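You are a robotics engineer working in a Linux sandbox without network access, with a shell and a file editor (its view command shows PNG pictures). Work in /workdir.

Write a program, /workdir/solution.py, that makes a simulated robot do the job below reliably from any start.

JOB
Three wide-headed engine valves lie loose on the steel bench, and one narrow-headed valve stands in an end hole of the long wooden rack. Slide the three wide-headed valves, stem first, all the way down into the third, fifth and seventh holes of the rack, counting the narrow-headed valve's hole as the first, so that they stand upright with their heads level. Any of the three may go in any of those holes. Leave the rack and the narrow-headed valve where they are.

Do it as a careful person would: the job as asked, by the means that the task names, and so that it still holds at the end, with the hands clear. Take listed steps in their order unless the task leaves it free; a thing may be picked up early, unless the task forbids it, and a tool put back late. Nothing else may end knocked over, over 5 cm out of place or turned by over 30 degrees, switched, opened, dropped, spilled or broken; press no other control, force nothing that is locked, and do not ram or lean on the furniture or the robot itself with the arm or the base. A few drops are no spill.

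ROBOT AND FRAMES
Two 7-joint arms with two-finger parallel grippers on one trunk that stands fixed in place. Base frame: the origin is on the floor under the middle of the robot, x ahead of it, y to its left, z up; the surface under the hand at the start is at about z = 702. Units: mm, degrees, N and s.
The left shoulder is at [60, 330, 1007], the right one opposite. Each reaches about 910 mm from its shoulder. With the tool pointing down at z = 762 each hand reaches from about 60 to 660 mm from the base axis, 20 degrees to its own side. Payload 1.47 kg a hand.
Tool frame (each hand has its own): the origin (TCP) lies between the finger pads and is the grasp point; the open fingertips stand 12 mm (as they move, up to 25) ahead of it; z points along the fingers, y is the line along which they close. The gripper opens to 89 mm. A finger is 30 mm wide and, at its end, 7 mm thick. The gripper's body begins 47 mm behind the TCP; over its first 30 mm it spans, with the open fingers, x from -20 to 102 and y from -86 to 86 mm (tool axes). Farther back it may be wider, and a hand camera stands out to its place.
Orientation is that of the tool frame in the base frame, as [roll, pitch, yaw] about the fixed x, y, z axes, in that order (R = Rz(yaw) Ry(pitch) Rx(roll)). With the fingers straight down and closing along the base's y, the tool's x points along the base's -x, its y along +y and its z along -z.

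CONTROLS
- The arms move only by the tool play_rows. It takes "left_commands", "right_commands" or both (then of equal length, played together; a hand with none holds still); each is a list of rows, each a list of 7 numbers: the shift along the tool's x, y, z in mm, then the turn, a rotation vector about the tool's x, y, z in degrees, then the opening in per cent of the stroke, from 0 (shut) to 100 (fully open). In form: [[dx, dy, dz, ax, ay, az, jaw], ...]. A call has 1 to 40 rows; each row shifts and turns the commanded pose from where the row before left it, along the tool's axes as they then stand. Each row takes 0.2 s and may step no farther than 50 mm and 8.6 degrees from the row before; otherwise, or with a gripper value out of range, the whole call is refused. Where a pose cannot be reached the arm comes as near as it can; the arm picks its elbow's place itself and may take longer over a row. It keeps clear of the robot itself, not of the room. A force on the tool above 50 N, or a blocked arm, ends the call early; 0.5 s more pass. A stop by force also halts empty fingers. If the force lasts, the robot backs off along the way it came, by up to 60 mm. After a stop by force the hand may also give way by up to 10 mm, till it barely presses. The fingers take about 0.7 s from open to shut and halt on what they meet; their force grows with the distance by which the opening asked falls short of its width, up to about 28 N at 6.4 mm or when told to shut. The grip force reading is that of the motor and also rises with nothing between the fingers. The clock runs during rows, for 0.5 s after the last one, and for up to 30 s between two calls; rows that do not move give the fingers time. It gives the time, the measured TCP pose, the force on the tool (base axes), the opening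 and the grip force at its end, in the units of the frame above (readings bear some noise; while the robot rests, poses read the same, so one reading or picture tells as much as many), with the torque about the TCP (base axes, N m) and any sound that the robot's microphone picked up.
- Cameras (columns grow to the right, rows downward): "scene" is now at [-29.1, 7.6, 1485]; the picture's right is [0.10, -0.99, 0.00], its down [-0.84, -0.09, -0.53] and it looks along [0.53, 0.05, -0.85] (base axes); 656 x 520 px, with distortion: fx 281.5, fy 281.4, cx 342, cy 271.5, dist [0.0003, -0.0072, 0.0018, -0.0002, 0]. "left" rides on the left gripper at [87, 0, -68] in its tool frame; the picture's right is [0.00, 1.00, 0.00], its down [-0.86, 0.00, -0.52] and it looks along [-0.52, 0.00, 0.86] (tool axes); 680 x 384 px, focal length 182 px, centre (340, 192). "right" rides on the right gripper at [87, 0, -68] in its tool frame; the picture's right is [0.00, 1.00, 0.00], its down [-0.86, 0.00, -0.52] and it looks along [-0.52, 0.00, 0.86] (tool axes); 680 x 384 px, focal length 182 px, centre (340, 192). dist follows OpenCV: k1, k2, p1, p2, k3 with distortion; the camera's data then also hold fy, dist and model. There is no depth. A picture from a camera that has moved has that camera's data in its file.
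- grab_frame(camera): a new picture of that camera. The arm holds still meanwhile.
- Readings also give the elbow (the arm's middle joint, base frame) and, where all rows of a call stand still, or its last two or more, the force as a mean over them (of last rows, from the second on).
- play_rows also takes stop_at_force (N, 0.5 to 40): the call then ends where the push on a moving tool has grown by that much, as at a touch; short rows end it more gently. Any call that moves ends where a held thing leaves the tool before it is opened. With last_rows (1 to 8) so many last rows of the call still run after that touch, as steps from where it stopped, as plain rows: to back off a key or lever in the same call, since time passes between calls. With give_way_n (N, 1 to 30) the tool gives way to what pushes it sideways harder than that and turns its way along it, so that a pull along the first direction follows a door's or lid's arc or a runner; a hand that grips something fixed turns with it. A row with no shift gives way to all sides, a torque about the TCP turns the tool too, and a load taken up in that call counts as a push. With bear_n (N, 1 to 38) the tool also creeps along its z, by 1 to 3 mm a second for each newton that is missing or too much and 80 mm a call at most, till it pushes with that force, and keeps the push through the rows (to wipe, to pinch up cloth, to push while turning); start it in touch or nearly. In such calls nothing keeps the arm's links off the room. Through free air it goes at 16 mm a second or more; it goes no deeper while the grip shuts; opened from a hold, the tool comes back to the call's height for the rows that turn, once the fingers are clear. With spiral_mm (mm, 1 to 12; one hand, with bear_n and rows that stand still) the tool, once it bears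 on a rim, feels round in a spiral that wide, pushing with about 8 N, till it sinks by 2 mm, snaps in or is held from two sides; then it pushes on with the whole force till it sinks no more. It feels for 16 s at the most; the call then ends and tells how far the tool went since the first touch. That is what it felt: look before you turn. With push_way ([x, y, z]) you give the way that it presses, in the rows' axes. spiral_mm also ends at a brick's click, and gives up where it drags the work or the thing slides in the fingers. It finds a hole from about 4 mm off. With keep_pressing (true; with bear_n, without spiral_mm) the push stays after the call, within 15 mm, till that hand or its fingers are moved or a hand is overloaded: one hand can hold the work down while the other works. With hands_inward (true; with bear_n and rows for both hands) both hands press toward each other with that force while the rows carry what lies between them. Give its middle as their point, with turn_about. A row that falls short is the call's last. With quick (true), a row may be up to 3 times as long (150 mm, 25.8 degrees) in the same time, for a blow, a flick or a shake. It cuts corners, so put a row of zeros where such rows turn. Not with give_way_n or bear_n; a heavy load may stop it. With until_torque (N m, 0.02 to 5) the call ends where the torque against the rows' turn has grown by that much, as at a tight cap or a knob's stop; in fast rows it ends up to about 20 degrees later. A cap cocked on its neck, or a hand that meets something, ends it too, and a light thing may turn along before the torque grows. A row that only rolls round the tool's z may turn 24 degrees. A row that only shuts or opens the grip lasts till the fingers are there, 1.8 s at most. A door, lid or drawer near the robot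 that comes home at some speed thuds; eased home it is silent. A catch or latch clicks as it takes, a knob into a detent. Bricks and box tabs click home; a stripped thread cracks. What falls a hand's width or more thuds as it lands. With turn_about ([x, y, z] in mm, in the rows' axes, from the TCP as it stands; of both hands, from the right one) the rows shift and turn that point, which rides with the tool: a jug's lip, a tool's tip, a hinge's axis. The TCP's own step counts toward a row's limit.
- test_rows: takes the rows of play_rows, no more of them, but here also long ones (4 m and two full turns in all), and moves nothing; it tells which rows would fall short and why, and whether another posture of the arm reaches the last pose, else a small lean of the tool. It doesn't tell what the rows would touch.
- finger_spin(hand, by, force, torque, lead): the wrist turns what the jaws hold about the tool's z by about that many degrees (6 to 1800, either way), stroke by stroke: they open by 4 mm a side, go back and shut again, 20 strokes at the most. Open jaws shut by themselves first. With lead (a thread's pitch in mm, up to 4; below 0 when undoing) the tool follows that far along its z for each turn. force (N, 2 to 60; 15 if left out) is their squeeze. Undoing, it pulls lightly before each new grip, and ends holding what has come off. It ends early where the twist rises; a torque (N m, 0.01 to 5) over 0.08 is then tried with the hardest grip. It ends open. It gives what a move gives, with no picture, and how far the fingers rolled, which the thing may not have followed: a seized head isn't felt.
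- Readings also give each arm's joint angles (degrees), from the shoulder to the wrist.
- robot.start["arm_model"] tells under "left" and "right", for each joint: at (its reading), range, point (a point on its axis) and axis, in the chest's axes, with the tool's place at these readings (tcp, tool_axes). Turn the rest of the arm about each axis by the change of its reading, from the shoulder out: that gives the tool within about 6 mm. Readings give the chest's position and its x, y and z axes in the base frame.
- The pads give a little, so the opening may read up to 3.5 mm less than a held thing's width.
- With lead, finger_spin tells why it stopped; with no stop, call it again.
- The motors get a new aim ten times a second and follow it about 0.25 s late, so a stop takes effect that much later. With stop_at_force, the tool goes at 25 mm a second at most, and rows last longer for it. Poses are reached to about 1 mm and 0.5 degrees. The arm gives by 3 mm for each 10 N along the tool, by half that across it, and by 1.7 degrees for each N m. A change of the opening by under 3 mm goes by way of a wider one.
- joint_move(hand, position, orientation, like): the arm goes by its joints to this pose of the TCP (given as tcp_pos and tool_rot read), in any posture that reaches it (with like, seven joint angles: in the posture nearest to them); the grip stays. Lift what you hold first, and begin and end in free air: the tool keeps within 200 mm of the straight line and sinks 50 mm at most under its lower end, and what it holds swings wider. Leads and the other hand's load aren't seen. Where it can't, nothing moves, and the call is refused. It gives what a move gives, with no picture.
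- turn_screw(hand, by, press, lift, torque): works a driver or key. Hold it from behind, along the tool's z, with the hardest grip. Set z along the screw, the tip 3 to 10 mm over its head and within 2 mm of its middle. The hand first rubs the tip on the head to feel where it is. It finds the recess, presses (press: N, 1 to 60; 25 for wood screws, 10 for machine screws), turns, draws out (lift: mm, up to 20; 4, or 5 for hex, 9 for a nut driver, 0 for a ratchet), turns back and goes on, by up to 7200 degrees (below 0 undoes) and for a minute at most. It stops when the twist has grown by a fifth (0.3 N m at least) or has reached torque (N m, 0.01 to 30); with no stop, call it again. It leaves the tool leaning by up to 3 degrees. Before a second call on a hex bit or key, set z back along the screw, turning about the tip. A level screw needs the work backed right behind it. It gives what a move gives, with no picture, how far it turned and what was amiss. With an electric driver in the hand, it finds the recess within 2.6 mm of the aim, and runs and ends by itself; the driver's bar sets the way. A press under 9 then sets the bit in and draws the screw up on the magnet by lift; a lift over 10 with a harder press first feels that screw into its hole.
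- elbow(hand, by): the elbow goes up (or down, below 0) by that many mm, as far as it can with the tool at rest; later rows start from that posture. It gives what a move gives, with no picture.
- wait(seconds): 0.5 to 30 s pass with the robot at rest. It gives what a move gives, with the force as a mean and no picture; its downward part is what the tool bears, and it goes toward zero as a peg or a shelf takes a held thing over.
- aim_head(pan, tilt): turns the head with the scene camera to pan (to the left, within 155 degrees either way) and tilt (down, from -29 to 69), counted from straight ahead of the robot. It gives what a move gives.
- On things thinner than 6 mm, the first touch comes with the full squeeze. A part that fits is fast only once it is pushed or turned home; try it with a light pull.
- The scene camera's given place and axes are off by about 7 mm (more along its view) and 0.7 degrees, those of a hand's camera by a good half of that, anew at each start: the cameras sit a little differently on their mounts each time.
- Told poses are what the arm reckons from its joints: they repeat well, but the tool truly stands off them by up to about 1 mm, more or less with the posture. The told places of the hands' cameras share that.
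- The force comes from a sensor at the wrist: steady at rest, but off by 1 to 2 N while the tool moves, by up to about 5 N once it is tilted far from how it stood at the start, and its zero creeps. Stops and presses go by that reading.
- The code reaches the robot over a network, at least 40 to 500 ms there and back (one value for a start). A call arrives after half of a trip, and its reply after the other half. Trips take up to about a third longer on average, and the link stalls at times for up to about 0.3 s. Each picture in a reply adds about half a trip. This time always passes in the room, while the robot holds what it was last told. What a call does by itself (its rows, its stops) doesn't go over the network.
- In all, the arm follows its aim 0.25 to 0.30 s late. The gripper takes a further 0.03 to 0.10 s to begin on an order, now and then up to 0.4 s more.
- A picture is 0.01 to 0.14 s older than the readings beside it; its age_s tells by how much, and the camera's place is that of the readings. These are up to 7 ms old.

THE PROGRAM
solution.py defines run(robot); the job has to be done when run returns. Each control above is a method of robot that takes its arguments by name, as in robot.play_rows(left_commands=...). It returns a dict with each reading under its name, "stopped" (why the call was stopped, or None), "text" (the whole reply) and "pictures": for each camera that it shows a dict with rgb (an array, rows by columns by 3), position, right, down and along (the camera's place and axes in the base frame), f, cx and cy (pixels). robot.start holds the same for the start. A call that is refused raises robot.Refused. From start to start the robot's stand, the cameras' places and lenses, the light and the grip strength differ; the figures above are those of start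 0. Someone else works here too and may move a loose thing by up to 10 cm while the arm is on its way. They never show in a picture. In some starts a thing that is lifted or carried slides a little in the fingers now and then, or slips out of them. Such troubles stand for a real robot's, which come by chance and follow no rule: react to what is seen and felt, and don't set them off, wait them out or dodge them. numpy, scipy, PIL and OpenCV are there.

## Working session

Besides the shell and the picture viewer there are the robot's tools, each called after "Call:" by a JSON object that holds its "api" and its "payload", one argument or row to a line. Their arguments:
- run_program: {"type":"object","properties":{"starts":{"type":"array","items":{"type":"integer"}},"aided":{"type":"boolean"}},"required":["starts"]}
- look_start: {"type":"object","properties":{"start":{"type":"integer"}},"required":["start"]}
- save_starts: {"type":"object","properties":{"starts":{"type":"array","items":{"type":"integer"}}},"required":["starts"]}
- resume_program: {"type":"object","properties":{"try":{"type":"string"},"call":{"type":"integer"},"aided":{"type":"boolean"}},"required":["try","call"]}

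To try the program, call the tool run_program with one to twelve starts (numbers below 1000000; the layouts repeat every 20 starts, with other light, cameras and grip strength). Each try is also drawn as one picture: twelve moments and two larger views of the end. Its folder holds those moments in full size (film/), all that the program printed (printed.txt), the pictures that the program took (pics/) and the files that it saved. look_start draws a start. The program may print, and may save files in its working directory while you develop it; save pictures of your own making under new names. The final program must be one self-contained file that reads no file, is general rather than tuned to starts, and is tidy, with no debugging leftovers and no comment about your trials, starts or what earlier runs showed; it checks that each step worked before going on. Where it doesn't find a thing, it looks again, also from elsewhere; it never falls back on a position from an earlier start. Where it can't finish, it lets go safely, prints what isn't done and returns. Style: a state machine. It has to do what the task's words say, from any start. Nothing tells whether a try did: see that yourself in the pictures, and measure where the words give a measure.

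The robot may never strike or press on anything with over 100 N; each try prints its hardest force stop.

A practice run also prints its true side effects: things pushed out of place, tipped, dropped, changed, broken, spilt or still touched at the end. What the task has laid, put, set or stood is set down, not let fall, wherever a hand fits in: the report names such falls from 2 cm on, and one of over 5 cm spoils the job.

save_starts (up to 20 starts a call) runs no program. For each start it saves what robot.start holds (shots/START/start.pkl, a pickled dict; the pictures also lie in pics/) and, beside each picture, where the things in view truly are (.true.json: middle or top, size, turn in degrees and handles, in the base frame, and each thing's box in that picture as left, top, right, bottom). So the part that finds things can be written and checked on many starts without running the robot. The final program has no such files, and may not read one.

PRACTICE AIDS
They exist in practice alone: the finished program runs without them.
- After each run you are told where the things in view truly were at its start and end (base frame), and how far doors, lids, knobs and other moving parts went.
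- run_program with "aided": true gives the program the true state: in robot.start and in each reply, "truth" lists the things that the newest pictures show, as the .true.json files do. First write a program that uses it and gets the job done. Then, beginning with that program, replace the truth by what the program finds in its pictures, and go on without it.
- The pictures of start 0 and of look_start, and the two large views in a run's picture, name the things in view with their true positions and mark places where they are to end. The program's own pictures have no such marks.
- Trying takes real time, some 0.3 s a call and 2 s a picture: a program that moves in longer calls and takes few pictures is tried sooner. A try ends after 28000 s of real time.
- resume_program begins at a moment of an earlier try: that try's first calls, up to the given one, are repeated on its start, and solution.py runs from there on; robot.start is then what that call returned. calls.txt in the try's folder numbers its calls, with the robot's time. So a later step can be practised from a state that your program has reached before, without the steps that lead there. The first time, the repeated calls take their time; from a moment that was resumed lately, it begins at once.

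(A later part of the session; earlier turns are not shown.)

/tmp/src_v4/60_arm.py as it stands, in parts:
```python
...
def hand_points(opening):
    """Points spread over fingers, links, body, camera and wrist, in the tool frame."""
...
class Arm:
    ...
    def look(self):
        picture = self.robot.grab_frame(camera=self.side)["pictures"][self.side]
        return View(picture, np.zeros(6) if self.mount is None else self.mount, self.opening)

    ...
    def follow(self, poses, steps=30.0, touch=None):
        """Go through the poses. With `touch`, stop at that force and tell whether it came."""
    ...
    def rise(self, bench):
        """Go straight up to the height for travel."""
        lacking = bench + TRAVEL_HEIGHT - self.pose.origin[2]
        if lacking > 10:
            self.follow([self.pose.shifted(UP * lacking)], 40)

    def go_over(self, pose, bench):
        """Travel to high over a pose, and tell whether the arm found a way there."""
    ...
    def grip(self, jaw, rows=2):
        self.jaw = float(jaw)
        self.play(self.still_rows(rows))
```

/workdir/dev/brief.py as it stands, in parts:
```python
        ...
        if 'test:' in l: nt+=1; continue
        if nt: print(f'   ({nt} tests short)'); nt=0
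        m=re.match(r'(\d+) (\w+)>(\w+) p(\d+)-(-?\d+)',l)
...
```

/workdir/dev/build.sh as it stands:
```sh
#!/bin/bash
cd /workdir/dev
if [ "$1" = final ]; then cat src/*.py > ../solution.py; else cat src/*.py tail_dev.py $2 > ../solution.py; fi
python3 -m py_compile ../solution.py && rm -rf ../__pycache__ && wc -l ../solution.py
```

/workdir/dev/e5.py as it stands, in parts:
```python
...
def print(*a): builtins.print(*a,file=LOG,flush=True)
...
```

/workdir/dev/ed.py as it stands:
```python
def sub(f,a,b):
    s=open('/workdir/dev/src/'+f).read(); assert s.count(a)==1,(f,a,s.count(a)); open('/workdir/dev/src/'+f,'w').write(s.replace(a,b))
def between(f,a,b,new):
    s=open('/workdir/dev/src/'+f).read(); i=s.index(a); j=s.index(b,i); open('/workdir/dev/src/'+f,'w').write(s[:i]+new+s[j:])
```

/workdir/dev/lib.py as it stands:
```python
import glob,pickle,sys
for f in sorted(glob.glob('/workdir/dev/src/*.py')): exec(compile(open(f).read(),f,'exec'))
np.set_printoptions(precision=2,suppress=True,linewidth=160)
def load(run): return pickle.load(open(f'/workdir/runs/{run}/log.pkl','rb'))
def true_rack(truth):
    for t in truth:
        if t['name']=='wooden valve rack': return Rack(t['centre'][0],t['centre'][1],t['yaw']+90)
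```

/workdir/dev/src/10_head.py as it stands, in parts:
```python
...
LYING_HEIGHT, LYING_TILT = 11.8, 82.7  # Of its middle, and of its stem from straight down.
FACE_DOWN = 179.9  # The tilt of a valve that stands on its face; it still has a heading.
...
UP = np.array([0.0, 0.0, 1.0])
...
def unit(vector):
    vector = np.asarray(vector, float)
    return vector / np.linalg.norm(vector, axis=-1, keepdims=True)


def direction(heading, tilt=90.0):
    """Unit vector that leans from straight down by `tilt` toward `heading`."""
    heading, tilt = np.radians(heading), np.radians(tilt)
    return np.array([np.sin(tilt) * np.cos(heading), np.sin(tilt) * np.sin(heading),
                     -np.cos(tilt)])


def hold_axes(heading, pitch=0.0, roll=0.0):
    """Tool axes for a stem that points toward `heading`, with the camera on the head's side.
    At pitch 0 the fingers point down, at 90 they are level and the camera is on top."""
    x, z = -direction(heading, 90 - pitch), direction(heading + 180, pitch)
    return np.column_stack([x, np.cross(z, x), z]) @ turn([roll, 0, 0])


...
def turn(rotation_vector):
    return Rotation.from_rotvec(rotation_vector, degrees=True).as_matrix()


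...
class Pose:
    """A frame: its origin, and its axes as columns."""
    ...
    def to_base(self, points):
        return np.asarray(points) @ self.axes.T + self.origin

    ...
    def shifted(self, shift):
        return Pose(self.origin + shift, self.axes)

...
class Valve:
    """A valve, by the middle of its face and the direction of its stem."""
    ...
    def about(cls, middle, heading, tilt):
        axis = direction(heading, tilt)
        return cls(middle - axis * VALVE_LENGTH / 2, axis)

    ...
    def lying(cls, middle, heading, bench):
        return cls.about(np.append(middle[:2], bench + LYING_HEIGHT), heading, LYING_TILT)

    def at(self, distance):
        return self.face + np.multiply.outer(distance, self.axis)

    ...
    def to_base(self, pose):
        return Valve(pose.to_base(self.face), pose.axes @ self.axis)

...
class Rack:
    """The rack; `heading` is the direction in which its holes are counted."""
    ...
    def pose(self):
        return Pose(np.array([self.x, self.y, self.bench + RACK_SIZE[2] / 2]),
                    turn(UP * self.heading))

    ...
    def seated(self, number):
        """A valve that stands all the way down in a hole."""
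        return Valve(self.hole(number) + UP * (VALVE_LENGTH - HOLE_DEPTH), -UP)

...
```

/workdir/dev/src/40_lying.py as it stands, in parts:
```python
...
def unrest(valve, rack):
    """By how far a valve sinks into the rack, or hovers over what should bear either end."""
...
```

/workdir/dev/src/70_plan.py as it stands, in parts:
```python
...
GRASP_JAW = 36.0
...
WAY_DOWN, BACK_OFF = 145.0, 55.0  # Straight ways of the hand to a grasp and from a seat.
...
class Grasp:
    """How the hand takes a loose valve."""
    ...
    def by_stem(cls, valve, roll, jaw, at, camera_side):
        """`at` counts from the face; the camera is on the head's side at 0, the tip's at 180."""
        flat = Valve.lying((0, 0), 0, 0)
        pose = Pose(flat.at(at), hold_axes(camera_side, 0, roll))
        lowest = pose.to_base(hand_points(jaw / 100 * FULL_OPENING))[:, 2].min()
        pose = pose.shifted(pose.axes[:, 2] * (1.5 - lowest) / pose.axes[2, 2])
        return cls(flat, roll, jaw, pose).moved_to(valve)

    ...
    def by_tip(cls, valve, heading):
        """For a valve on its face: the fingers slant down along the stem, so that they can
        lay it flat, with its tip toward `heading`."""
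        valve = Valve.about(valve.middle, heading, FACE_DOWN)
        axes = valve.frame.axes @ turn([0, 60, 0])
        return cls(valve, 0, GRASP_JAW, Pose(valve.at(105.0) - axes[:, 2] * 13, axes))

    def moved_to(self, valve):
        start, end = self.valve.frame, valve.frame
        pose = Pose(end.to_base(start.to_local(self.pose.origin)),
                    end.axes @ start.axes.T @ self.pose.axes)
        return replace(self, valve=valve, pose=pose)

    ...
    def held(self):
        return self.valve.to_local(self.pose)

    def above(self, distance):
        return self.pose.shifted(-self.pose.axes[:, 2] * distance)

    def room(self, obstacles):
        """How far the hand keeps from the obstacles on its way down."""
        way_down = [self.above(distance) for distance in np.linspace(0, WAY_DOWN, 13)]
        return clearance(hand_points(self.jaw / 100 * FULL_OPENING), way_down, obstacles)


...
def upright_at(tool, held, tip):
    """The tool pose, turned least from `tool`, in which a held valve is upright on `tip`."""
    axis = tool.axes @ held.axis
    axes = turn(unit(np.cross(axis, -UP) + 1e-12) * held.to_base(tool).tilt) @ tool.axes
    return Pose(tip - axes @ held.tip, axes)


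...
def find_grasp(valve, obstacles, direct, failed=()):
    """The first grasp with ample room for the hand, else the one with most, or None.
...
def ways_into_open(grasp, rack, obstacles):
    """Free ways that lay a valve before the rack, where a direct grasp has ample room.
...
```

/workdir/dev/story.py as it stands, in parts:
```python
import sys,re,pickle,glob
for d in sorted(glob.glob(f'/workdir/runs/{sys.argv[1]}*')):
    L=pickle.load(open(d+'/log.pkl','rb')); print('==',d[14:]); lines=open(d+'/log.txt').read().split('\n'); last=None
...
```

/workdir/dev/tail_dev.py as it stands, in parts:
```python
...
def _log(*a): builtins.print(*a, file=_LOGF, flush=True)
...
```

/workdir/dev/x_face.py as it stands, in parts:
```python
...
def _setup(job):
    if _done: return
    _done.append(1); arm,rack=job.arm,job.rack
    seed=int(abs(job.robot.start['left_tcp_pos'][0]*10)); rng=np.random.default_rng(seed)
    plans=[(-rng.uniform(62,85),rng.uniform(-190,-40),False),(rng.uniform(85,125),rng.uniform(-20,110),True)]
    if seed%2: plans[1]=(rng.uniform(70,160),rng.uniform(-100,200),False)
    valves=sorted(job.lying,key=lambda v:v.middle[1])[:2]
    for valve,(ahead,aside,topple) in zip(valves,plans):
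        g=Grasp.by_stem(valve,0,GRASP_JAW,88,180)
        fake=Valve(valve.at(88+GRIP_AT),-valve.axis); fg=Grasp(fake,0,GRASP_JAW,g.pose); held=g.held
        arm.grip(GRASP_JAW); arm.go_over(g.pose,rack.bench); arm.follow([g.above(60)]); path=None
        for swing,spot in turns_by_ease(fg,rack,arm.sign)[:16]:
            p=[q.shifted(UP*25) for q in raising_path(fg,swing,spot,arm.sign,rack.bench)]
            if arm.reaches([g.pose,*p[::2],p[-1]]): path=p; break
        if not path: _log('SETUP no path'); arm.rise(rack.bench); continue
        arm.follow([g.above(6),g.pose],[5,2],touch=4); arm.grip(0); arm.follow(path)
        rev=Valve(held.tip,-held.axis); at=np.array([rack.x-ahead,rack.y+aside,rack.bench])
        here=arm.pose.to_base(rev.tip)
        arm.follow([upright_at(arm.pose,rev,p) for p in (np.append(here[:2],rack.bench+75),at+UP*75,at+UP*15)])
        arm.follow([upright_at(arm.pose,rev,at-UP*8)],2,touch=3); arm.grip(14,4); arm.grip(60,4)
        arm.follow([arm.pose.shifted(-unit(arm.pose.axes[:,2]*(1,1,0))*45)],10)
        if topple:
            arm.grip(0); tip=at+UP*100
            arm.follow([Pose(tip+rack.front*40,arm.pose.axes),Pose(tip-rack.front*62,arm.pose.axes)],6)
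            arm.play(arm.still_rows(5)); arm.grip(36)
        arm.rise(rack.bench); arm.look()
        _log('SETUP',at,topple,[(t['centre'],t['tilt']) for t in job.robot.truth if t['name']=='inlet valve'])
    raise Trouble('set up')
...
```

Call:
{"api": "run_program", "payload": {
  "starts": [109,110,111],
  "aided": true
}}

```text
start 109: the program ran to its end; ended at 57 s after 29 calls; force stops 0; side effects: valve rack is still touched; valve is still touched; picture: runs/026_start109/film.png
truly, at the start (base frame, mm): inlet valve middle [354.0, 67.0, 714.0], turned -64.0 degrees; rack hole 3 top [480.0, 20.0, 710.0], turned 180.0 degrees; inlet valve middle [354.0, -53.0, 714.0], turned -64.0 degrees; rack hole 5 top [480.0, -76.0, 710.0], turned 180.0 degrees; inlet valve middle [354.0, -173.0, 714.0], turned -64.0 degrees; rack hole 7 top [480.0, -172.0, 710.0], turned 180.0 degrees; exhaust valve middle [480.0, 116.0, 775.0], turned 180.0 degrees; cam bearing cap middle [563.0, 109.0, 713.0], turned 179.0 degrees; cam bearing cap middle [567.0, 67.0, 713.0], turned 179.0 degrees; cam bearing cap middle [568.0, 151.0, 713.0], turned -179.0 degrees; cam bearing cap middle [565.0, 25.0, 713.0], turned 180.0 degrees; cam bearing cap middle [565.0, 193.0, 713.0], turned -178.0 degrees; wooden valve rack middle [480.0, -52.0, 727.0], turned 180.0 degrees; valve stem seal middle [534.0, 246.0, 712.0], turned 180.0 degrees; valve stem seal middle [565.0, 246.0, 712.0], turned 180.0 degrees; spring retainer middle [670.0, 92.0, 710.0], turned 180.0 degrees
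truly, at the end (base frame, mm): inlet valve middle [354.0, 67.0, 714.0], turned -64.0 degrees; rack hole 3 top [481.0, 18.0, 710.0], turned -180.0 degrees; inlet valve middle [354.0, -53.0, 714.0], turned -64.0 degrees; rack hole 5 top [481.0, -78.0, 710.0], turned -180.0 degrees; inlet valve middle [562.0, -148.0, 793.0], turned -178.0 degrees; rack hole 7 top [481.0, -174.0, 710.0], turned -180.0 degrees; wooden valve rack middle [481.0, -54.0, 727.0], turned -180.0 degrees; cam bearing cap middle [565.0, 25.0, 713.0], turned 180.0 degrees; cream rag middle [752.0, -221.0, 838.0], its own corners [[763.0, -170.0, 820.0], [694.0, -195.0, 843.0], [739.0, -261.0, 815.0], [801.0, -225.0, 834.0]], 53% lying open; cam bearing cap middle [567.0, 67.0, 713.0], turned 179.0 degrees; exhaust valve middle [481.0, 114.0, 776.0], turned -180.0 degrees; second valve guide middle [782.0, -269.0, 839.0], slid to 0.0 (shut 0.0, open 1.0); cam bearing cap middle [563.0, 109.0, 713.0], turned 179.0 degrees; spring retainer middle [670.0, 92.0, 710.0], turned 180.0 degrees; third valve guide middle [787.0, -318.0, 839.0], slid to 0.0 (shut 0.0, open 1.0); spring retainer middle [710.0, 91.0, 710.0], turned 180.0 degrees
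truly, parts that move: second valve guide slides from 0 (shut) to 1 (open) mm: 0 at the start, 0 to 0 on the way, 0 at the end; third valve guide slides from 0 (shut) to 1 (open) mm: 0 at the start, 0 to 0 on the way, 0 at the end; fourth valve guide slides from 0 (shut) to 1 (open) mm: 0 at the start, 0 to 0 on the way, 0 at the end; fifth valve guide slides from 0 (shut) to 1 (open) mm: 0 at the start, 0 to 0 on the way, 0 at the end
CRASH

start 110: the program ran to its end; ended at 63 s after 29 calls; force stops 1, the hardest at 50 N; side effects: valve rack is still touched; valve is still touched; picture: runs/026_start110/film.png
truly, at the start (base frame, mm): inlet valve middle [404.0, 167.0, 714.0], turned -64.0 degrees; rack hole 3 top [530.0, 120.0, 710.0], turned 180.0 degrees; inlet valve middle [404.0, 47.0, 714.0], turned -64.0 degrees; rack hole 5 top [530.0, 24.0, 710.0], turned 180.0 degrees; inlet valve middle [404.0, -73.0, 714.0], turned -64.0 degrees; rack hole 7 top [530.0, -72.0, 710.0], turned 180.0 degrees; exhaust valve middle [530.0, 216.0, 775.0], turned 180.0 degrees; cream rag middle [802.0, -121.0, 838.0], its own corners [[813.0, -70.0, 820.0], [744.0, -95.0, 843.0], [789.0, -161.0, 815.0], [851.0, -125.0, 834.0]], 53% lying open; second valve guide middle [832.0, -169.0, 839.0], slid to 0.0 (shut 0.0, open 1.0); third valve guide middle [837.0, -218.0, 839.0], slid to 0.0 (shut 0.0, open 1.0); valve stem seal middle [584.0, 346.0, 712.0], turned 180.0 degrees; wooden valve rack middle [530.0, 48.0, 727.0], turned 180.0 degrees; cam bearing cap middle [616.0, 293.0, 713.0], turned -178.0 degrees; valve stem seal middle [615.0, 346.0, 712.0], turned 180.0 degrees; valve stem seal middle [599.0, 370.0, 712.0], turned 180.0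 degrees; valve stem seal middle [584.0, 394.0, 712.0], turned 180.0 degrees
truly, at the end (base frame, mm): inlet valve middle [404.0, 167.0, 714.0], turned -64.0 degrees; rack hole 3 top [529.0, 121.0, 710.0], turned -180.0 degrees; inlet valve middle [404.0, 47.0, 714.0], turned -64.0 degrees; rack hole 5 top [530.0, 25.0, 710.0], turned -180.0 degrees; inlet valve middle [607.0, -28.0, 794.0], turned -142.0 degrees; rack hole 7 top [530.0, -71.0, 710.0], turned -180.0 degrees; wooden valve rack middle [529.0, 49.0, 727.0], turned -180.0 degrees; cam bearing cap middle [615.0, 125.0, 713.0], turned 180.0 degrees; cam bearing cap middle [617.0, 167.0, 713.0], turned 179.0 degrees; cream rag middle [802.0, -121.0, 838.0], its own corners [[813.0, -70.0, 820.0], [744.0, -95.0, 843.0], [789.0, -161.0, 815.0], [851.0, -125.0, 834.0]], 53% lying open; exhaust valve middle [528.0, 217.0, 775.0], turned -180.0 degrees; cam bearing cap middle [613.0, 209.0, 713.0], turned 179.0 degrees; second valve guide middle [832.0, -169.0, 839.0], slid to 0.0 (shut 0.0, open 1.0); spring retainer middle [720.0, 192.0, 710.0], turned 180.0 degrees; spring retainer middle [760.0, 191.0, 710.0], turned 180.0 degrees; cam bearing cap middle [618.0, 251.0, 713.0], turned -179.0 degrees
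truly, parts that move: second valve guide slides from 0 (shut) to 1 (open) mm: 0 at the start, 0 to 0 on the way, 0 at the end; third valve guide slides from 0 (shut) to 1 (open) mm: 0 at the start, 0 to 0 on the way, 0 at the end; fourth valve guide slides from 0 (shut) to 1 (open) mm: 0 at the start, 0 to 0 on the way, 0 at the end; fifth valve guide slides from 0 (shut) to 1 (open) mm: 0 at the start, 0 to 0 on the way, 0 at the end
CRASH

start 111: the program ran to its end; ended at 61 s after 28 calls; force stops 0; side effects: valve rack is still touched; valve is still touched; picture: runs/026_start111/film.png
truly, at the start (base frame, mm): inlet valve middle [354.0, 117.0, 714.0], turned -64.0 degrees; rack hole 3 top [480.0, 70.0, 710.0], turned 180.0 degrees; inlet valve middle [354.0, -3.0, 714.0], turned -64.0 degrees; rack hole 5 top [480.0, -26.0, 710.0], turned 180.0 degrees; inlet valve middle [354.0, -123.0, 714.0], turned -64.0 degrees; rack hole 7 top [480.0, -122.0, 710.0], turned 180.0 degrees; exhaust valve middle [480.0, 166.0, 775.0], turned 180.0 degrees; wooden valve rack middle [480.0, -2.0, 727.0], turned 180.0 degrees; cam bearing cap middle [563.0, 159.0, 713.0], turned 179.0 degrees; cam bearing cap middle [567.0, 117.0, 713.0], turned 179.0 degrees; cam bearing cap middle [565.0, 75.0, 713.0], turned 180.0 degrees; cam bearing cap middle [568.0, 201.0, 713.0], turned -179.0 degrees; cam bearing cap middle [566.0, 243.0, 713.0], turned -178.0 degrees; valve stem seal middle [534.0, 296.0, 712.0], turned 180.0 degrees; cream rag middle [752.0, -171.0, 838.0], its own corners [[763.0, -120.0, 820.0], [694.0, -145.0, 843.0], [739.0, -211.0, 815.0], [801.0, -175.0, 834.0]], 53% lying open; valve stem seal middle [565.0, 296.0,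 712.0], turned 180.0 degrees
truly, at the end (base frame, mm): inlet valve middle [354.0, 117.0, 714.0], turned -64.0 degrees; rack hole 3 top [481.0, 68.0, 710.0], turned -180.0 degrees; inlet valve middle [354.0, -3.0, 714.0], turned -64.0 degrees; rack hole 5 top [481.0, -28.0, 710.0], turned -180.0 degrees; inlet valve middle [562.0, -120.0, 793.0], turned -179.0 degrees; rack hole 7 top [481.0, -124.0, 710.0], turned -180.0 degrees; wooden valve rack middle [481.0, -4.0, 727.0], turned -180.0 degrees; cream rag middle [752.0, -171.0, 838.0], its own corners [[763.0, -120.0, 820.0], [694.0, -145.0, 843.0], [739.0, -211.0, 815.0], [801.0, -175.0, 834.0]], 53% lying open; cam bearing cap middle [565.0, 75.0, 713.0], turned 180.0 degrees; cam bearing cap middle [567.0, 117.0, 713.0], turned 179.0 degrees; second valve guide middle [782.0, -219.0, 839.0], slid to 0.0 (shut 0.0, open 1.0); exhaust valve middle [481.0, 164.0, 775.0], turned -180.0 degrees; third valve guide middle [787.0, -268.0, 839.0], slid to 0.0 (shut 0.0, open 1.0); cam bearing cap middle [563.0, 159.0, 713.0], turned 179.0 degrees; spring retainer middle [670.0, 142.0, 710.0], turned 180.0 degrees; fourth valve guide middle [793.0, -316.0, 839.0], slid to 0.0 (shut 0.0, open 1.0)
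truly, parts that move: second valve guide slides from 0 (shut) to 1 (open) mm: 0 at the start, 0 to 0 on the way, 0 at the end; fifth valve guide slides from 0 (shut) to 1 (open) mm: 0 at the start, 0 to 0 on the way, 0 at the end; fourth valve guide slides from 0 (shut) to 1 (open) mm: 0 at the start, 0 to 0 on the way, 0 at the end; third valve guide slides from 0 (shut) to 1 (open) mm: 0 at the start, 0 to 0 on the way, 0 at the end
CRASH
```

```bash
cd /workdir/dev; python3 - <<'E'
s=open('x_face.py').read()
a=s.index("        rev=Valve("); b=s.index("        arm.rise(rack.bench); arm.look()")
s=s[:a]+'''        rev=Valve(held.tip,-held.axis); here=arm.pose.to_base(rev.tip); here[2]=rack.bench
        arm.follow([upright_at(arm.pose,rev,here+UP*15)])
        arm.follow([upright_at(arm.pose,rev,here-UP*8)],2,touch=3); arm.grip(14,4); arm.grip(60,4)
        arm.follow([arm.pose.shifted(-unit(arm.pose.axes[:,2]*(1,1,0))*45)],10)
        arm.rise(rack.bench); arm.grip(GRASP_JAW); at=np.array([rack.x-ahead,rack.y+aside,rack.bench])
        arm.look(); mid=[np.array(t['centre']) for t in job.robot.truth if t['name']=='inlet valve' and t['tilt']>170 and np.linalg.norm(t['centre'][:2]-here[:2])<30]
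        mid=mid[0] if mid else here+UP*65.5
        h=(180 if ahead<0 else 0)+rng.uniform(-25,25) if topple else 0
        g=Grasp.by_tip(Valve.about(mid,0,FACE_DOWN),h)
        if not arm.go_over(g.above(WAY_DOWN),rack.bench): _log('SETUP no way'); continue
        arm.follow([g.above(100)]); arm.follow([g.pose],8); arm.grip(0)
        end=g.moved_to(Valve.about(at+UP*63,h,137 if topple else FACE_DOWN)).pose
        if topple: end=g.moved_to(Valve(at+UP*13.7,direction(h,137))).pose
        arm.follow([g.pose.shifted(UP*75),end.shifted(UP*75),end.shifted(UP*12)],20)
        arm.follow([end.shifted(-UP*6)],2,touch=3); arm.grip(14,4); arm.grip(GRASP_JAW,4)
        arm.follow([arm.pose.shifted(-arm.pose.axes[:,2]*80)],10)
'''+s[b:]
a=s.index("    plans=["); b=s.index("    valves=")
s=s[:a]+'''    plans=[(-rng.uniform(62,85),rng.uniform(-190,-40),False),(rng.uniform(90,120),rng.uniform(-20,110),True)]
    if seed%2: plans=[(-rng.uniform(88,100),rng.uniform(-150,-10),True),(rng.uniform(60,80),rng.uniform(0,200),False)]
'''+s[b:]
open('x_face.py','w').write(s)
E
./build.sh dev x_face.py
```

```text
1756 ../solution.py
```

Call:
{"api": "run_program", "payload": {
  "starts": [109,110],
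  "aided": true
}}

```text
start 109: the program ran to its end; ended at 60 s after 30 calls; force stops 0; side effects: valve is still touched; picture: runs/027_start109/film.png
truly, at the start (base frame, mm): inlet valve middle [354.0, 67.0, 714.0], turned -64.0 degrees; rack hole 3 top [480.0, 20.0, 710.0], turned 180.0 degrees; inlet valve middle [354.0, -53.0, 714.0], turned -64.0 degrees; rack hole 5 top [480.0, -76.0, 710.0], turned 180.0 degrees; inlet valve middle [354.0, -173.0, 714.0], turned -64.0 degrees; rack hole 7 top [480.0, -172.0, 710.0], turned 180.0 degrees; exhaust valve middle [480.0, 116.0, 775.0], turned 180.0 degrees; cam bearing cap middle [563.0, 109.0, 713.0], turned 179.0 degrees; cam bearing cap middle [567.0, 67.0, 713.0], turned 179.0 degrees; cam bearing cap middle [568.0, 151.0, 713.0], turned -179.0 degrees; cam bearing cap middle [565.0, 25.0, 713.0], turned 180.0 degrees; cam bearing cap middle [565.0, 193.0, 713.0], turned -178.0 degrees; wooden valve rack middle [480.0, -52.0, 727.0], turned 180.0 degrees; valve stem seal middle [534.0, 246.0, 712.0], turned 180.0 degrees; valve stem seal middle [565.0, 246.0, 712.0], turned 180.0 degrees; spring retainer middle [670.0, 92.0, 710.0], turned 180.0 degrees
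truly, at the end (base frame, mm): inlet valve middle [354.0, 67.0, 714.0], turned -64.0 degrees; rack hole 3 top [480.0, 20.0, 710.0], turned 180.0 degrees; inlet valve middle [354.0, -53.0, 714.0], turned -64.0 degrees; rack hole 5 top [480.0, -76.0, 710.0], turned 180.0 degrees; inlet valve middle [336.0, -166.0, 782.0], turned -179.0 degrees; rack hole 7 top [480.0, -172.0, 710.0], turned 180.0 degrees; wooden valve rack middle [480.0, -52.0, 727.0], turned 180.0 degrees; exhaust valve middle [480.0, 116.0, 775.0], turned 180.0 degrees; cam bearing cap middle [565.0, 25.0, 713.0], turned 180.0 degrees; cam bearing cap middle [567.0, 67.0, 713.0], turned 179.0 degrees; cam bearing cap middle [563.0, 109.0, 713.0], turned 179.0 degrees; wire hook middle [560.0, -625.0, 704.0], turned -155.0 degrees; cam bearing cap middle [568.0, 151.0, 713.0], turned -179.0 degrees; fourth valve guide middle [793.0, -366.0, 839.0], slid to 0.0 (shut 0.0, open 1.0); fifth valve guide middle [798.0, -415.0, 839.0], slid to 0.0 (shut 0.0, open 1.0); third valve guide middle [787.0, -318.0, 839.0], slid to 0.0 (shut 0.0, open 1.0)
truly, parts that move: second valve guide slides from 0 (shut) to 1 (open) mm: 0 at the start, 0 to 0 on the way, 0 at the end; third valve guide slides from 0 (shut) to 1 (open) mm: 0 at the start, 0 to 0 on the way, 0 at the end; fourth valve guide slides from 0 (shut) to 1 (open) mm: 0 at the start, 0 to 0 on the way, 0 at the end; fifth valve guide slides from 0 (shut) to 1 (open) mm: 0 at the start, 0 to 0 on the way, 0 at the end
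CRASH

start 110: the program ran to its end; ended at 60 s after 29 calls; force stops 0; side effects: valve is still touched; picture: runs/027_start110/film.png
truly, at the start (base frame, mm): inlet valve middle [404.0, 167.0, 714.0], turned -64.0 degrees; rack hole 3 top [530.0, 120.0, 710.0], turned 180.0 degrees; inlet valve middle [404.0, 47.0, 714.0], turned -64.0 degrees; rack hole 5 top [530.0, 24.0, 710.0], turned 180.0 degrees; inlet valve middle [404.0, -73.0, 714.0], turned -64.0 degrees; rack hole 7 top [530.0, -72.0, 710.0], turned 180.0 degrees; exhaust valve middle [530.0, 216.0, 775.0], turned 180.0 degrees; cream rag middle [802.0, -121.0, 838.0], its own corners [[813.0, -70.0, 820.0], [744.0, -95.0, 843.0], [789.0, -161.0, 815.0], [851.0, -125.0, 834.0]], 53% lying open; second valve guide middle [832.0, -169.0, 839.0], slid to 0.0 (shut 0.0, open 1.0); third valve guide middle [837.0, -218.0, 839.0], slid to 0.0 (shut 0.0, open 1.0); valve stem seal middle [584.0, 346.0, 712.0], turned 180.0 degrees; wooden valve rack middle [530.0, 48.0, 727.0], turned 180.0 degrees; cam bearing cap middle [616.0, 293.0, 713.0], turned -178.0 degrees; valve stem seal middle [615.0, 346.0, 712.0], turned 180.0 degrees; valve stem seal middle [599.0, 370.0, 712.0], turned 180.0 degrees; valve stem seal middle [584.0, 394.0, 712.0], turned 180.0 degrees
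truly, at the end (base frame, mm): inlet valve middle [404.0, 167.0, 714.0], turned -64.0 degrees; rack hole 3 top [530.0, 120.0, 710.0], turned 180.0 degrees; inlet valve middle [404.0, 47.0, 714.0], turned -64.0 degrees; rack hole 5 top [530.0, 24.0, 710.0], turned 180.0 degrees; inlet valve middle [385.0, 42.0, 787.0], turned -146.0 degrees; rack hole 7 top [530.0, -72.0, 710.0], turned 180.0 degrees; wooden valve rack middle [530.0, 48.0, 727.0], turned 180.0 degrees; exhaust valve middle [530.0, 216.0, 775.0], turned 180.0 degrees; cam bearing cap middle [615.0, 125.0, 713.0], turned 180.0 degrees; cam bearing cap middle [617.0, 167.0, 713.0], turned 179.0 degrees; cam bearing cap middle [613.0, 209.0, 713.0], turned 179.0 degrees; cam bearing cap middle [618.0, 251.0, 713.0], turned -179.0 degrees; valve stem seal middle [584.0, 394.0, 712.0], turned 180.0 degrees; wire brush middle [580.0, 575.0, 722.0], turned -90.0 degrees; valve stem seal middle [584.0, 346.0, 712.0], turned 180.0 degrees; valve stem seal middle [599.0, 370.0, 712.0], turned 180.0 degrees
truly, parts that move: second valve guide slides from 0 (shut) to 1 (open) mm: 0 at the start, 0 to 0 on the way, 0 at the end; third valve guide slides from 0 (shut) to 1 (open) mm: 0 at the start, 0 to 0 on the way, 0 at the end; fourth valve guide slides from 0 (shut) to 1 (open) mm: 0 at the start, 0 to 0 on the way, 0 at the end; fifth valve guide slides from 0 (shut) to 1 (open) mm: 0 at the start, 0 to 0 on the way, 0 at the end
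CRASH
```

```bash
cd /workdir/dev; head -12 ../runs/027_start109/log.txt | cut -c1-400; head -8 ../runs/027_start110/log.txt | cut -c1-400; python3 - <<'E'
exec(open('/workdir/dev/lib.py').read())
v=Valve.lying((354,-173),2,702); g=Grasp.by_stem(v,0,GRASP_JAW,88,180); print(g.held.face,g.held.axis,g.held.tip)
E
```

```text
13 locate>CALIBRATE p0-0 cpu0 
26 calibrate>SURVEY p1-3 cpu1 left rack 480.6 -52.9 270.0 701.5 mount [-1.7  0.2  2.1 -0.1 -0.1  0.1]
30 survey>CHOOSE p4-4 cpu4 filled [] lying [356.7 -52.9]h3 [357.6  66.8]h3 [ 356.4 -172.3]h3
60 choose TROUBLE the arm fell short of its aim pics 5-4
       [ 320.1 -161.6  805.9] [53.6, 54.6, 34.0, 121.1, -128.3, 112.9, 156.6] clock: 59.5 left_tcp_pos: [320.1, -161.6, 805.9] left_tool_rot: [0.6, -84.5, 164.3] left_ft_force: [0.2, 0.8, -0.8] left_mean force: [0.13, 0.85, -0.76] left_moment: [0.02, 0.0, -0.12] left_opening: 7
Traceback (most recent call last):
  File "solution.py", line 1712, in run
    try: job.run()
         ~~~~~~~^^
  File "solution.py", line 1268, in run
    state = handlers[state]()
  File "solution.py", line 1693, in g
13 locate>CALIBRATE p0-0 cpu0 
28 calibrate>SURVEY p1-3 cpu1 right rack 529.4 48.5 270.3 701.2 mount [ 3.5  1.9  3.9  0.1 -0.  -0.2]
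31 survey>CHOOSE p4-4 cpu5 filled [] lying [403.1  47. ]h2 [402.8 168.1]h2 [404.3 -72.1]h4
60 choose TROUBLE the arm fell short of its aim pics 5-4
       [369.6  38.1 809.7] [41.5, 45.5, 31.4, 142.5, -133.2, 114.3, 167.8] clock: 60.1 left_tcp_pos: [399.9, 429.8, 1002.0] left_tool_rot: [179.9, 0.0, -179.9] left_ft_force: [-0.6, 0.0, -0.1] left_moment: [0.02, -0.09, -0.01] left_opening: 88.9 left_finger_force: 0.0 left_j
Traceback (most recent call last):
  File "solution.py", line 1712, in run
    try: job.run()
[-87.29   0.     6.38] [ 0.99 -0.    0.13] [42.65 -0.   23.02]
```

View /workdir/runs/027_start109/film/11_60s.png

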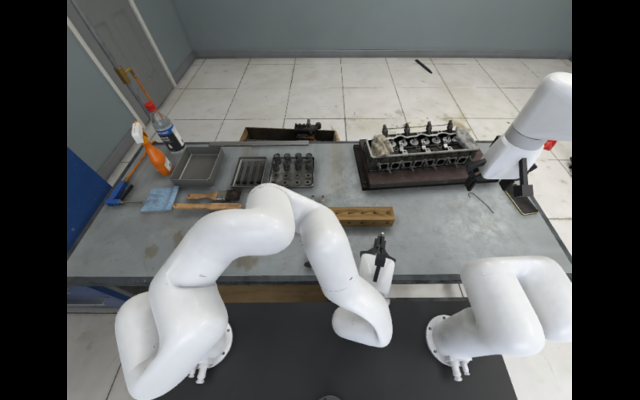

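```bash
cd /workdir/dev; python3 - <<'E'
s=open('x_face.py').read()
s=s.replace("here=arm.pose.to_base(rev.tip); here[2]=rack.bench","here=np.array([rack.x-62,rack.y-121+len(stood)*50,rack.bench]); stood.append(1)\n        arm.follow([arm.pose.shifted((here-arm.pose.to_base(rev.tip))*(1,1,0))])")
s=s.replace("    valves=sorted","    stood=[]\n    valves=sorted")
open('x_face.py','w').write(s)
E
./build.sh dev x_face.py
```

```text
1758 ../solution.py
```

Call:
{"api": "run_program", "payload": {
  "starts": [110],
  "aided": true
}}

```text
start 110: the program ran to its end; ended at 436 s after 208 calls; force stops 0; side effects: none; picture: runs/028_start110/film.png
truly, at the start (base frame, mm): inlet valve middle [404.0, 167.0, 714.0], turned -64.0 degrees; rack hole 3 top [530.0, 120.0, 710.0], turned 180.0 degrees; inlet valve middle [404.0, 47.0, 714.0], turned -64.0 degrees; rack hole 5 top [530.0, 24.0, 710.0], turned 180.0 degrees; inlet valve middle [404.0, -73.0, 714.0], turned -64.0 degrees; rack hole 7 top [530.0, -72.0, 710.0], turned 180.0 degrees; exhaust valve middle [530.0, 216.0, 775.0], turned 180.0 degrees; cream rag middle [802.0, -121.0, 838.0], its own corners [[813.0, -70.0, 820.0], [744.0, -95.0, 843.0], [789.0, -161.0, 815.0], [851.0, -125.0, 834.0]], 53% lying open; second valve guide middle [832.0, -169.0, 839.0], slid to 0.0 (shut 0.0, open 1.0); third valve guide middle [837.0, -218.0, 839.0], slid to 0.0 (shut 0.0, open 1.0); valve stem seal middle [584.0, 346.0, 712.0], turned 180.0 degrees; wooden valve rack middle [530.0, 48.0, 727.0], turned 180.0 degrees; cam bearing cap middle [616.0, 293.0, 713.0], turned -178.0 degrees; valve stem seal middle [615.0, 346.0, 712.0], turned 180.0 degrees; valve stem seal middle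 [599.0, 370.0, 712.0], turned 180.0 degrees; valve stem seal middle [584.0, 394.0, 712.0], turned 180.0 degrees
truly, at the end (base frame, mm): inlet valve middle [531.0, 120.0, 775.0], turned 179.0 degrees; rack hole 3 top [530.0, 120.0, 710.0], turned 180.0 degrees; inlet valve middle [531.0, 23.0, 775.0], turned 179.0 degrees; rack hole 5 top [530.0, 24.0, 710.0], turned 180.0 degrees; inlet valve middle [531.0, -73.0, 775.0], turned 176.0 degrees; rack hole 7 top [530.0, -72.0, 710.0], turned 180.0 degrees; exhaust valve middle [530.0, 216.0, 775.0], turned 180.0 degrees; wooden valve rack middle [530.0, 48.0, 727.0], turned 180.0 degrees; cam bearing cap middle [615.0, 125.0, 713.0], turned 180.0 degrees; cam bearing cap middle [617.0, 167.0, 713.0], turned 179.0 degrees; cam bearing cap middle [613.0, 209.0, 713.0], turned 179.0 degrees; valve stem seal middle [584.0, 394.0, 712.0], turned 180.0 degrees; wire brush middle [580.0, 575.0, 722.0], turned -90.0 degrees; valve stem seal middle [584.0, 346.0, 712.0], turned 180.0 degrees; valve stem seal middle [599.0, 370.0, 712.0], turned 180.0 degrees; valve stem seal middle [615.0, 394.0, 712.0], turned 180.0 degrees
truly, parts that move: second valve guide slides from 0 (shut) to 1 (open) mm: 0 at the start, 0 to 0 on the way, 0 at the end; third valve guide slides from 0 (shut) to 1 (open) mm: 0 at the start, 0 to 0 on the way, 0 at the end; fourth valve guide slides from 0 (shut) to 1 (open) mm: 0 at the start, 0 to 0 on the way, 0 at the end; fifth valve guide slides from 0 (shut) to 1 (open) mm: 0 at the start, 0 to 0 on the way, 0 at the end
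Done: the three wide-headed valves stand in holes 3, 5 and 7.
```

```bash
cd /workdir/dev; cat > tell.py <<'E'
"""tell.py PREFIX: the log without routine lines"""
import sys,re,glob
for d in sorted(glob.glob(f'/workdir/runs/{sys.argv[1]}*')):
    print('==',d[14:]); n=0
    for l in open(d+'/log.txt'):
        if 'test:' in l: n+=1; continue
        if n: print('   tests short',n); n=0
        if re.search(r'(locate|calibrate|turn_upright|carry|align|insert|recover|reseat|take)>|force on the tool changed|>CALIBRATE|held thing left',l): continue
        print(re.sub(r'cpu\d+ |\.0(?=[,\] ])','',l.rstrip())[:170])
E
python3 tell.py 028
```

```text
== 028_start110
32 survey>CHOOSE p4-4 filled [] lying [403.6  46.3]h2 [404.7 -73.4]h3 [403.4 167.4]h3
73 choose TROUBLE the arm fell short of its aim pics 5-4
       [435.9 -81.6 789. ] [28.2, 46.5, 19.4, 152.5, -152.7, 118.9, 175.4] clock: 72.9 left_tcp_pos: [399.8, 429.9, 1001.5] left_tool_rot: [180, -0.1, 179.8] left_ft_forc
80 survey>CHOOSE p5-5 filled [] lying [403.4  46.7]h2 [468.9 -72.7]h-117t180 [403.1 167.5]h3
96 inspect>PLAN p6-6 [468.3 -72.5] h-117 t180 INDIRECT roll 0 jaw 36 hole 3 true [468, -73, 768] t180
133 move_into_open>SURVEY p7-6 cpu0
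   REFUSED joint_move it found no way there; nothing moved
137 survey>CHOOSE p7-7 filled [] lying [ 410.2 -135. ]h-71 [403.2 168.4]h5 [400.4  47.1]h3
153 inspect>PLAN p8-8 [402.2 168.3] h2 t83 direct roll 0 jaw 36 hole 3 true [404, 167, 714] t83
195 release>SURVEY p14-14 true [531, 120, 775] t0
199 survey>CHOOSE p15-15 filled [3] lying [ 409.9 -133.7]h-71 [403.2  47.3]h3
218 inspect>PLAN p16-16 [402.5  47.9] h2 t83 direct roll 0 jaw 36 hole 5 true [404, 47, 714] t83
262 release>SURVEY p23-23 true [531, 23, 775] t0
266 survey>CHOOSE p24-24 filled [3, 5] lying [ 409.4 -133.8]h-71
296 survey>CHOOSE p28-28 filled [3, 5] lying [ 410. -133.]h-71
317 inspect>PLAN p29-29 [ 410.9 -134.5] h-71 t83 direct roll 0 jaw 36 hole 7 true [411, -136, 714] t83
   tests short 16
328 plan>CHOOSE p30-29 cpu1
346 inspect>PLAN p30-30 [ 410.9 -134.3] h-71 t83 direct roll 0 jaw 36 hole 7 true [411, -136, 714] t83
383 release>RESEAT p36-36 true [533, -71, 776] t3
404 release>RESEAT p40-40 true [532, -71, 776] t2
431 release>SURVEY p44-44 true [531, -73, 775] t0
435 survey>FINISH p45-45 filled [3, 5, 7] lying
```

```bash
cd /workdir/dev; ./build.sh dev; grep -n "INDUCED\|TROUBLE\|recover>\|release>" ../runs/023_start13/log.txt | cut -c1-110 | head -24; echo; grep -n "INDUCED\|TROUBLE\|recover>\|release>" ../runs/023_start10/log.txt | cut -c1-110 | head -14; python3 - <<'E'
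exec(open('/workdir/dev/lib.py').read())
for run in ('023_start13','023_start10'):
    last=None
    for i,p in enumerate(load(run)):
        vs=sorted((tuple(int(c) for c in t['centre']),t['tilt']) for t in p['reply'].get('truth',[]) if t['name']=='inlet valve' and t['tilt'] in (115,60))
        if vs and vs!=last: print(run,i,p['reply']['clock'],vs); last=vs
E
```

```text
1717 ../solution.py
7:   INDUCED row 11/13 pitch 2 hole 3 tip [-4.6 -0.2 25.4]
15:   INDUCED row 5/13 pitch 0 hole 3 tip [-45.2  -4.9  25. ]
36:   INDUCED row 6/13 pitch 4 hole 3 tip [-35.   -3.5  25.2]
39:439 inspect TROUBLE the valve is no longer where it was seen pics 37-37
40:443 recover>SURVEY p38-37 cpu0 
49:555 release>SURVEY p50-50 cpu0 true [481.0, 71.0, 775.0] t0
54:656 inspect TROUBLE the valve is no longer where it was seen pics 63-63
55:663 recover>SURVEY p64-63 cpu0 
72:910 release>SURVEY p85-85 cpu0 true [480.0, -123.0, 775.0] t0
74:989 inspect TROUBLE the valve is no longer where it was seen pics 92-92
75:997 recover>SURVEY p93-92 cpu0 
77:1059 inspect TROUBLE the valve is no longer where it was seen pics 99-99
78:1064 recover>SURVEY p100-99 cpu0 
80:1128 inspect TROUBLE the valve is no longer where it was seen pics 106-106
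81:1135 recover>SURVEY p107-106 cpu0 
83:1194 choose TROUBLE no loose valve was found that a hand can take pics 113-112
84:1194 recover>SURVEY p113-112 cpu0 
86:1270 inspect TROUBLE the valve is no longer where it was seen pics 119-119
87:1278 recover>SURVEY p120-119 cpu0 
89:1347 inspect TROUBLE the valve is no longer where it was seen pics 126-126
90:1353 recover>SURVEY p127-126 cpu0 
92:1406 choose TROUBLE no loose valve was found that a hand can take pics 133-132
93:1406 recover>SURVEY p133-132 cpu0 
95:1472 inspect TROUBLE the valve is no longer where it was seen pics 139-139

7:   INDUCED row 5/13 pitch 6 hole 3 tip [-55.3   2.7  25. ]
15:   INDUCED row 7/13 pitch 0 hole 3 tip [-2.2 -4.8 26.2]
32:   INDUCED row 1/13 pitch 1 hole 7 tip [-92.6   0.2  -7.8]
35:289 inspect TROUBLE the valve is no longer where it was seen pics 34-34
36:293 recover>SURVEY p35-34 cpu0 
41:   INDUCED row 1/13 pitch 3 hole 7 tip [-94.3  14.7  -9.5]
51:452 release>SURVEY p53-53 cpu0 true [530.0, -73.0, 775.0] t0
59:543 choose TROUBLE no loose valve was found that a hand can take pics 62-61
60:543 recover>SURVEY p62-61 cpu0 
70:609 choose TROUBLE no loose valve was found that a hand can take pics 68-67
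71:609 recover>SURVEY p68-67 cpu0 
81:686 inspect TROUBLE the valve is no longer where it was seen pics 73-74
82:691 recover>SURVEY p75-74 cpu0 
84:743 choose TROUBLE no loose valve was found that a hand can take pics 81-80Traceback (most recent call last):
  File "<stdin>", line 6, in <module>
KeyError: 'clock'
```

```bash
cd /workdir/dev; sed -n 34,39p ../runs/023_start13/log.txt | cut -c1-140; sed -n 39,58p ../runs/023_start10/log.txt | cut -c1-140; awk '$2>385 && $2<425' ../runs/023_start13/calls.txt | tr '\n' ';'; echo; awk '$2>446 && $2<462' ../runs/023_start10/calls.txt| tr '\n' ';'
```

```text
384 take>RAISE p32-32 cpu0 face [36.8  0.   3.6] tip [-93.2   0.   20. ] mid [324.  166.5 716.4] tilt 82.7 true [325.0, 168.0, 714.0] t83
393 turn_upright>CARRY p33-32 cpu0  J [  76   34    5  128 -112   78  162]
   INDUCED row 6/13 pitch 4 hole 3 tip [-35.   -3.5  25.2]
400 carry>SURVEY p33-33 cpu0 
424 survey>CHOOSE p34-36 cpu17 filled [] lying [352.1  55.7]h81 [419.1 169. ]h46 [604.8  45.6]h147
439 inspect TROUBLE the valve is no longer where it was seen pics 37-37
365 take>RAISE p42-42 cpu0 face [36.  -0.   7.4] tip [-94.    0.   23.8] mid [473.4  91.6 717.4] tilt 83.0 true [475.0, 92.0, 714.0] t83
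372 turn_upright>CARRY p43-42 cpu0  J [  93   30  -22  140 -119   68  175]
   INDUCED row 1/13 pitch 3 hole 7 tip [-94.3  14.7  -9.5]
378 carry>SURVEY p43-43 cpu0 
400 survey>CHOOSE p44-46 cpu14 filled [] lying [ 393.6 -218.2]h-107 [591.9   8.8]h5t60 [267.4 243.3]h102
413 inspect>PLAN p47-47 cpu3 [ 392.7 -220.4] h-107 t83 direct roll 0 jaw 36.0 hole 7 true [392.0, -221.0, 714.0] t83
422 take>RAISE p48-48 cpu0 face [36. -0.  4.] tip [-94.   0.  20.] mid [ 393.2 -220.7  717.2] tilt 82.6 true [393.0, -221.0, 714.0] t83
432 turn_upright>CARRY p49-48 cpu0  J [  27   52   49  126 -138   99  145]
435 carry>ALIGN p49-49 cpu0 face [35.8  0.5  6.3] tip [-94.4   0.9  21.3] mid [530.4 -70.4 842.7] tilt 0.4 true [532.0, -70.0, 842.0] t1
437 align>INSERT p50-51 cpu0 face [34.9  1.   6.3] tip [-95.3   1.4  20.9] mid [528.4 -73.4 842.5] tilt 0.4 true [530.0, -72.0, 842.0] t0 mo
   stop: stopped in row 28 (left hand): the force on the tool changed by as much as was asked; the  [518.8, -70.4, 807.6] [0.5, -0.6, -0.2]
444 insert>RELEASE p52-52 cpu0 face [35.2  0.7  6.4] tip [-95.1   0.9  20.6] mid [528.4 -73.8 776.4] tilt 0.1 true [530.0, -73.0, 776.0] t0 
452 release>SURVEY p53-53 cpu0 true [530.0, -73.0, 775.0] t0
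506 survey>CHOOSE p54-59 cpu35 filled [7] lying [589.2  11.1]h6t60
518 inspect>PLAN p60-60 cpu7 [592.7   9.5] h5 t60 INDIRECT roll 0 jaw 36.0 hole 5 true [593.0, 9.0, 738.0] t60
   REFUSED joint_move it found no way there; nothing moved
526 plan>CHOOSE p61-60 cpu0 
536 inspect>PLAN p61-61 cpu6 [592.4   9.1] h5 t60 INDIRECT roll 0 jaw 36.0 hole 3 true [593.0, 9.0, 738.0] t60
   REFUSED joint_move it found no way there; nothing moved
543 plan>CHOOSE p62-61 cpu0 
176 392.2 s play_rows;177 393.0 s play_rows;178 393.1 s grab_frame;179 396.7 s play_rows;180 398.4 s play_rows;181 400.0 s play_rows;182 403.1 s joint_move;183 403.9 s play_rows;184 404.0 s grab_frame;185 413.6 s joint_move;186 414.4 s play_rows;187 414.4 s grab_frame;188 423.7 s joint_move;189 424.5 s play_rows;190 424.6 s grab_frame;
210 446.1 s play_rows;211 447.8 s play_rows;212 447.9 s grab_frame;213 449.8 s play_rows;214 451.6 s play_rows;215 454.9 s joint_move;216 455.7 s play_rows;217 455.8 s grab_frame;
```

```bash
cd /workdir/dev; cat > /tmp/e.py <<'E'
exec(open('/workdir/dev/ed.py').read())
sub('70_plan.py','''        """`at` counts from the face; the camera is on the head's side at 0, the tip's at 180."""
        flat = Valve.lying((0, 0), 0, 0)
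        pose = Pose(flat.at(at), hold_axes(camera_side, 0, roll))
''','''        """`at` counts from the face; the camera is on the head's side at 0, the tip's at 180.
        The fingers slant against the valve's own slope, as far as they can still lay it flat."""
        flat, slant = Valve.lying((0, 0), 0, 0), np.clip(valve.tilt - LYING_TILT, -20, 20)
        pose = Pose(flat.at(at), turn([0, slant, 0]) @ hold_axes(camera_side, 0, roll))
''')
E
python3 /tmp/e.py; python3 - <<'E'
exec(open('/workdir/dev/lib.py').read())
import time
rack=Rack(530,48,270); ob=[rack,rack.seated(1),rack.seated(7)]
for v in (Valve.about(np.array([593,9,738.]),5,60),Valve.about(np.array([483,132,749.5]),10,117),Valve.about(np.array([563,32,764.]),170,138),Valve.about(np.array([598,-40,767.5]),170,FACE_DOWN)):
    failed=[]; print(v.middle,v.tilt,'unrest',unrest(v,rack))
    for k in range(12):
        t=time.time(); g=find_grasp(v,ob,False,failed)
        if not g: break
        failed.append(g); low=g.pose.to_base(hand_points(32))[:,2].min()-702
        w=next(ways_into_open(g,rack,ob),None)
        print('  z',g.pose.axes[:,2],'x',g.pose.axes[:,0],'face',g.held.face,'room %.0f low %.0f'%(g.room(ob),low),w and (w[0][0].origin-g.pose.origin)[2].round(),'%.1fs'%(time.time()-t))
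E
```

```text
[593.   9. 738.] 59.99999999999999 unrest 1.0861767894728915
  z [-0.05 -0.   -1.  ] x [ 1.    0.09 -0.05] face [-60.43   0.   -11.35] room 15 low 29 70.0 0.4s
  z [-0.05 -0.   -1.  ] x [-1.   -0.09  0.05] face [ 60.43   0.   -11.35] room 10 low 29 70.0 0.4s
[483.  132.  749.5] 117.0 unrest 2.169010622610747
  z [ 0.24  0.04 -0.97] x [0.95 0.17 0.25] face [-48.78  -0.    28.39] room 9 low 29 10.0 0.5s
  z [ 0.24  0.04 -0.97] x [-0.95 -0.17 -0.25] face [48.78  0.   28.39] room 10 low 29 10.0 0.2s
[563.  32. 764.] 138.0 unrest 6.995500483234171
  z [-0.59 -0.16 -0.79] x [-0.8   0.14  0.58] face [-31.22   1.82  25.55] room 9 low 19 70.0 0.6s
  z [-0.59 -0.16 -0.79] x [ 0.8  -0.14 -0.58] face [31.22 -1.82 25.55] room 9 low 19 70.0 0.5s
  z [-0.5   0.35 -0.79] x [ 0.8  -0.14 -0.58] face [31.22  1.82 25.55] room 5 low 19 70.0 0.5s
  z [-0.5   0.35 -0.79] x [-0.8   0.14  0.58] face [-31.22  -1.82  25.55] room 5 low 19 70.0 0.6s
[598.  -40.  767.5] 179.8999999999998 unrest 1.4653237394663847
  z [-0.   -0.5  -0.87] x [ 0.    0.87 -0.5 ] face [ 52.5    0.   103.93] room 27 low 87 70.0 0.6s
  z [-0.35  0.35 -0.87] x [ 0.61 -0.61 -0.5 ] face [ 52.5   -0.   103.93] room 23 low 87 70.0 0.7s
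  z [-0.35 -0.35 -0.87] x [ 0.61  0.61 -0.5 ] face [ 52.5    0.   103.93] room 43 low 87 70.0 0.7s
```

```bash
cd /workdir/dev; ./build.sh dev
```

```text
1718 ../solution.py
```

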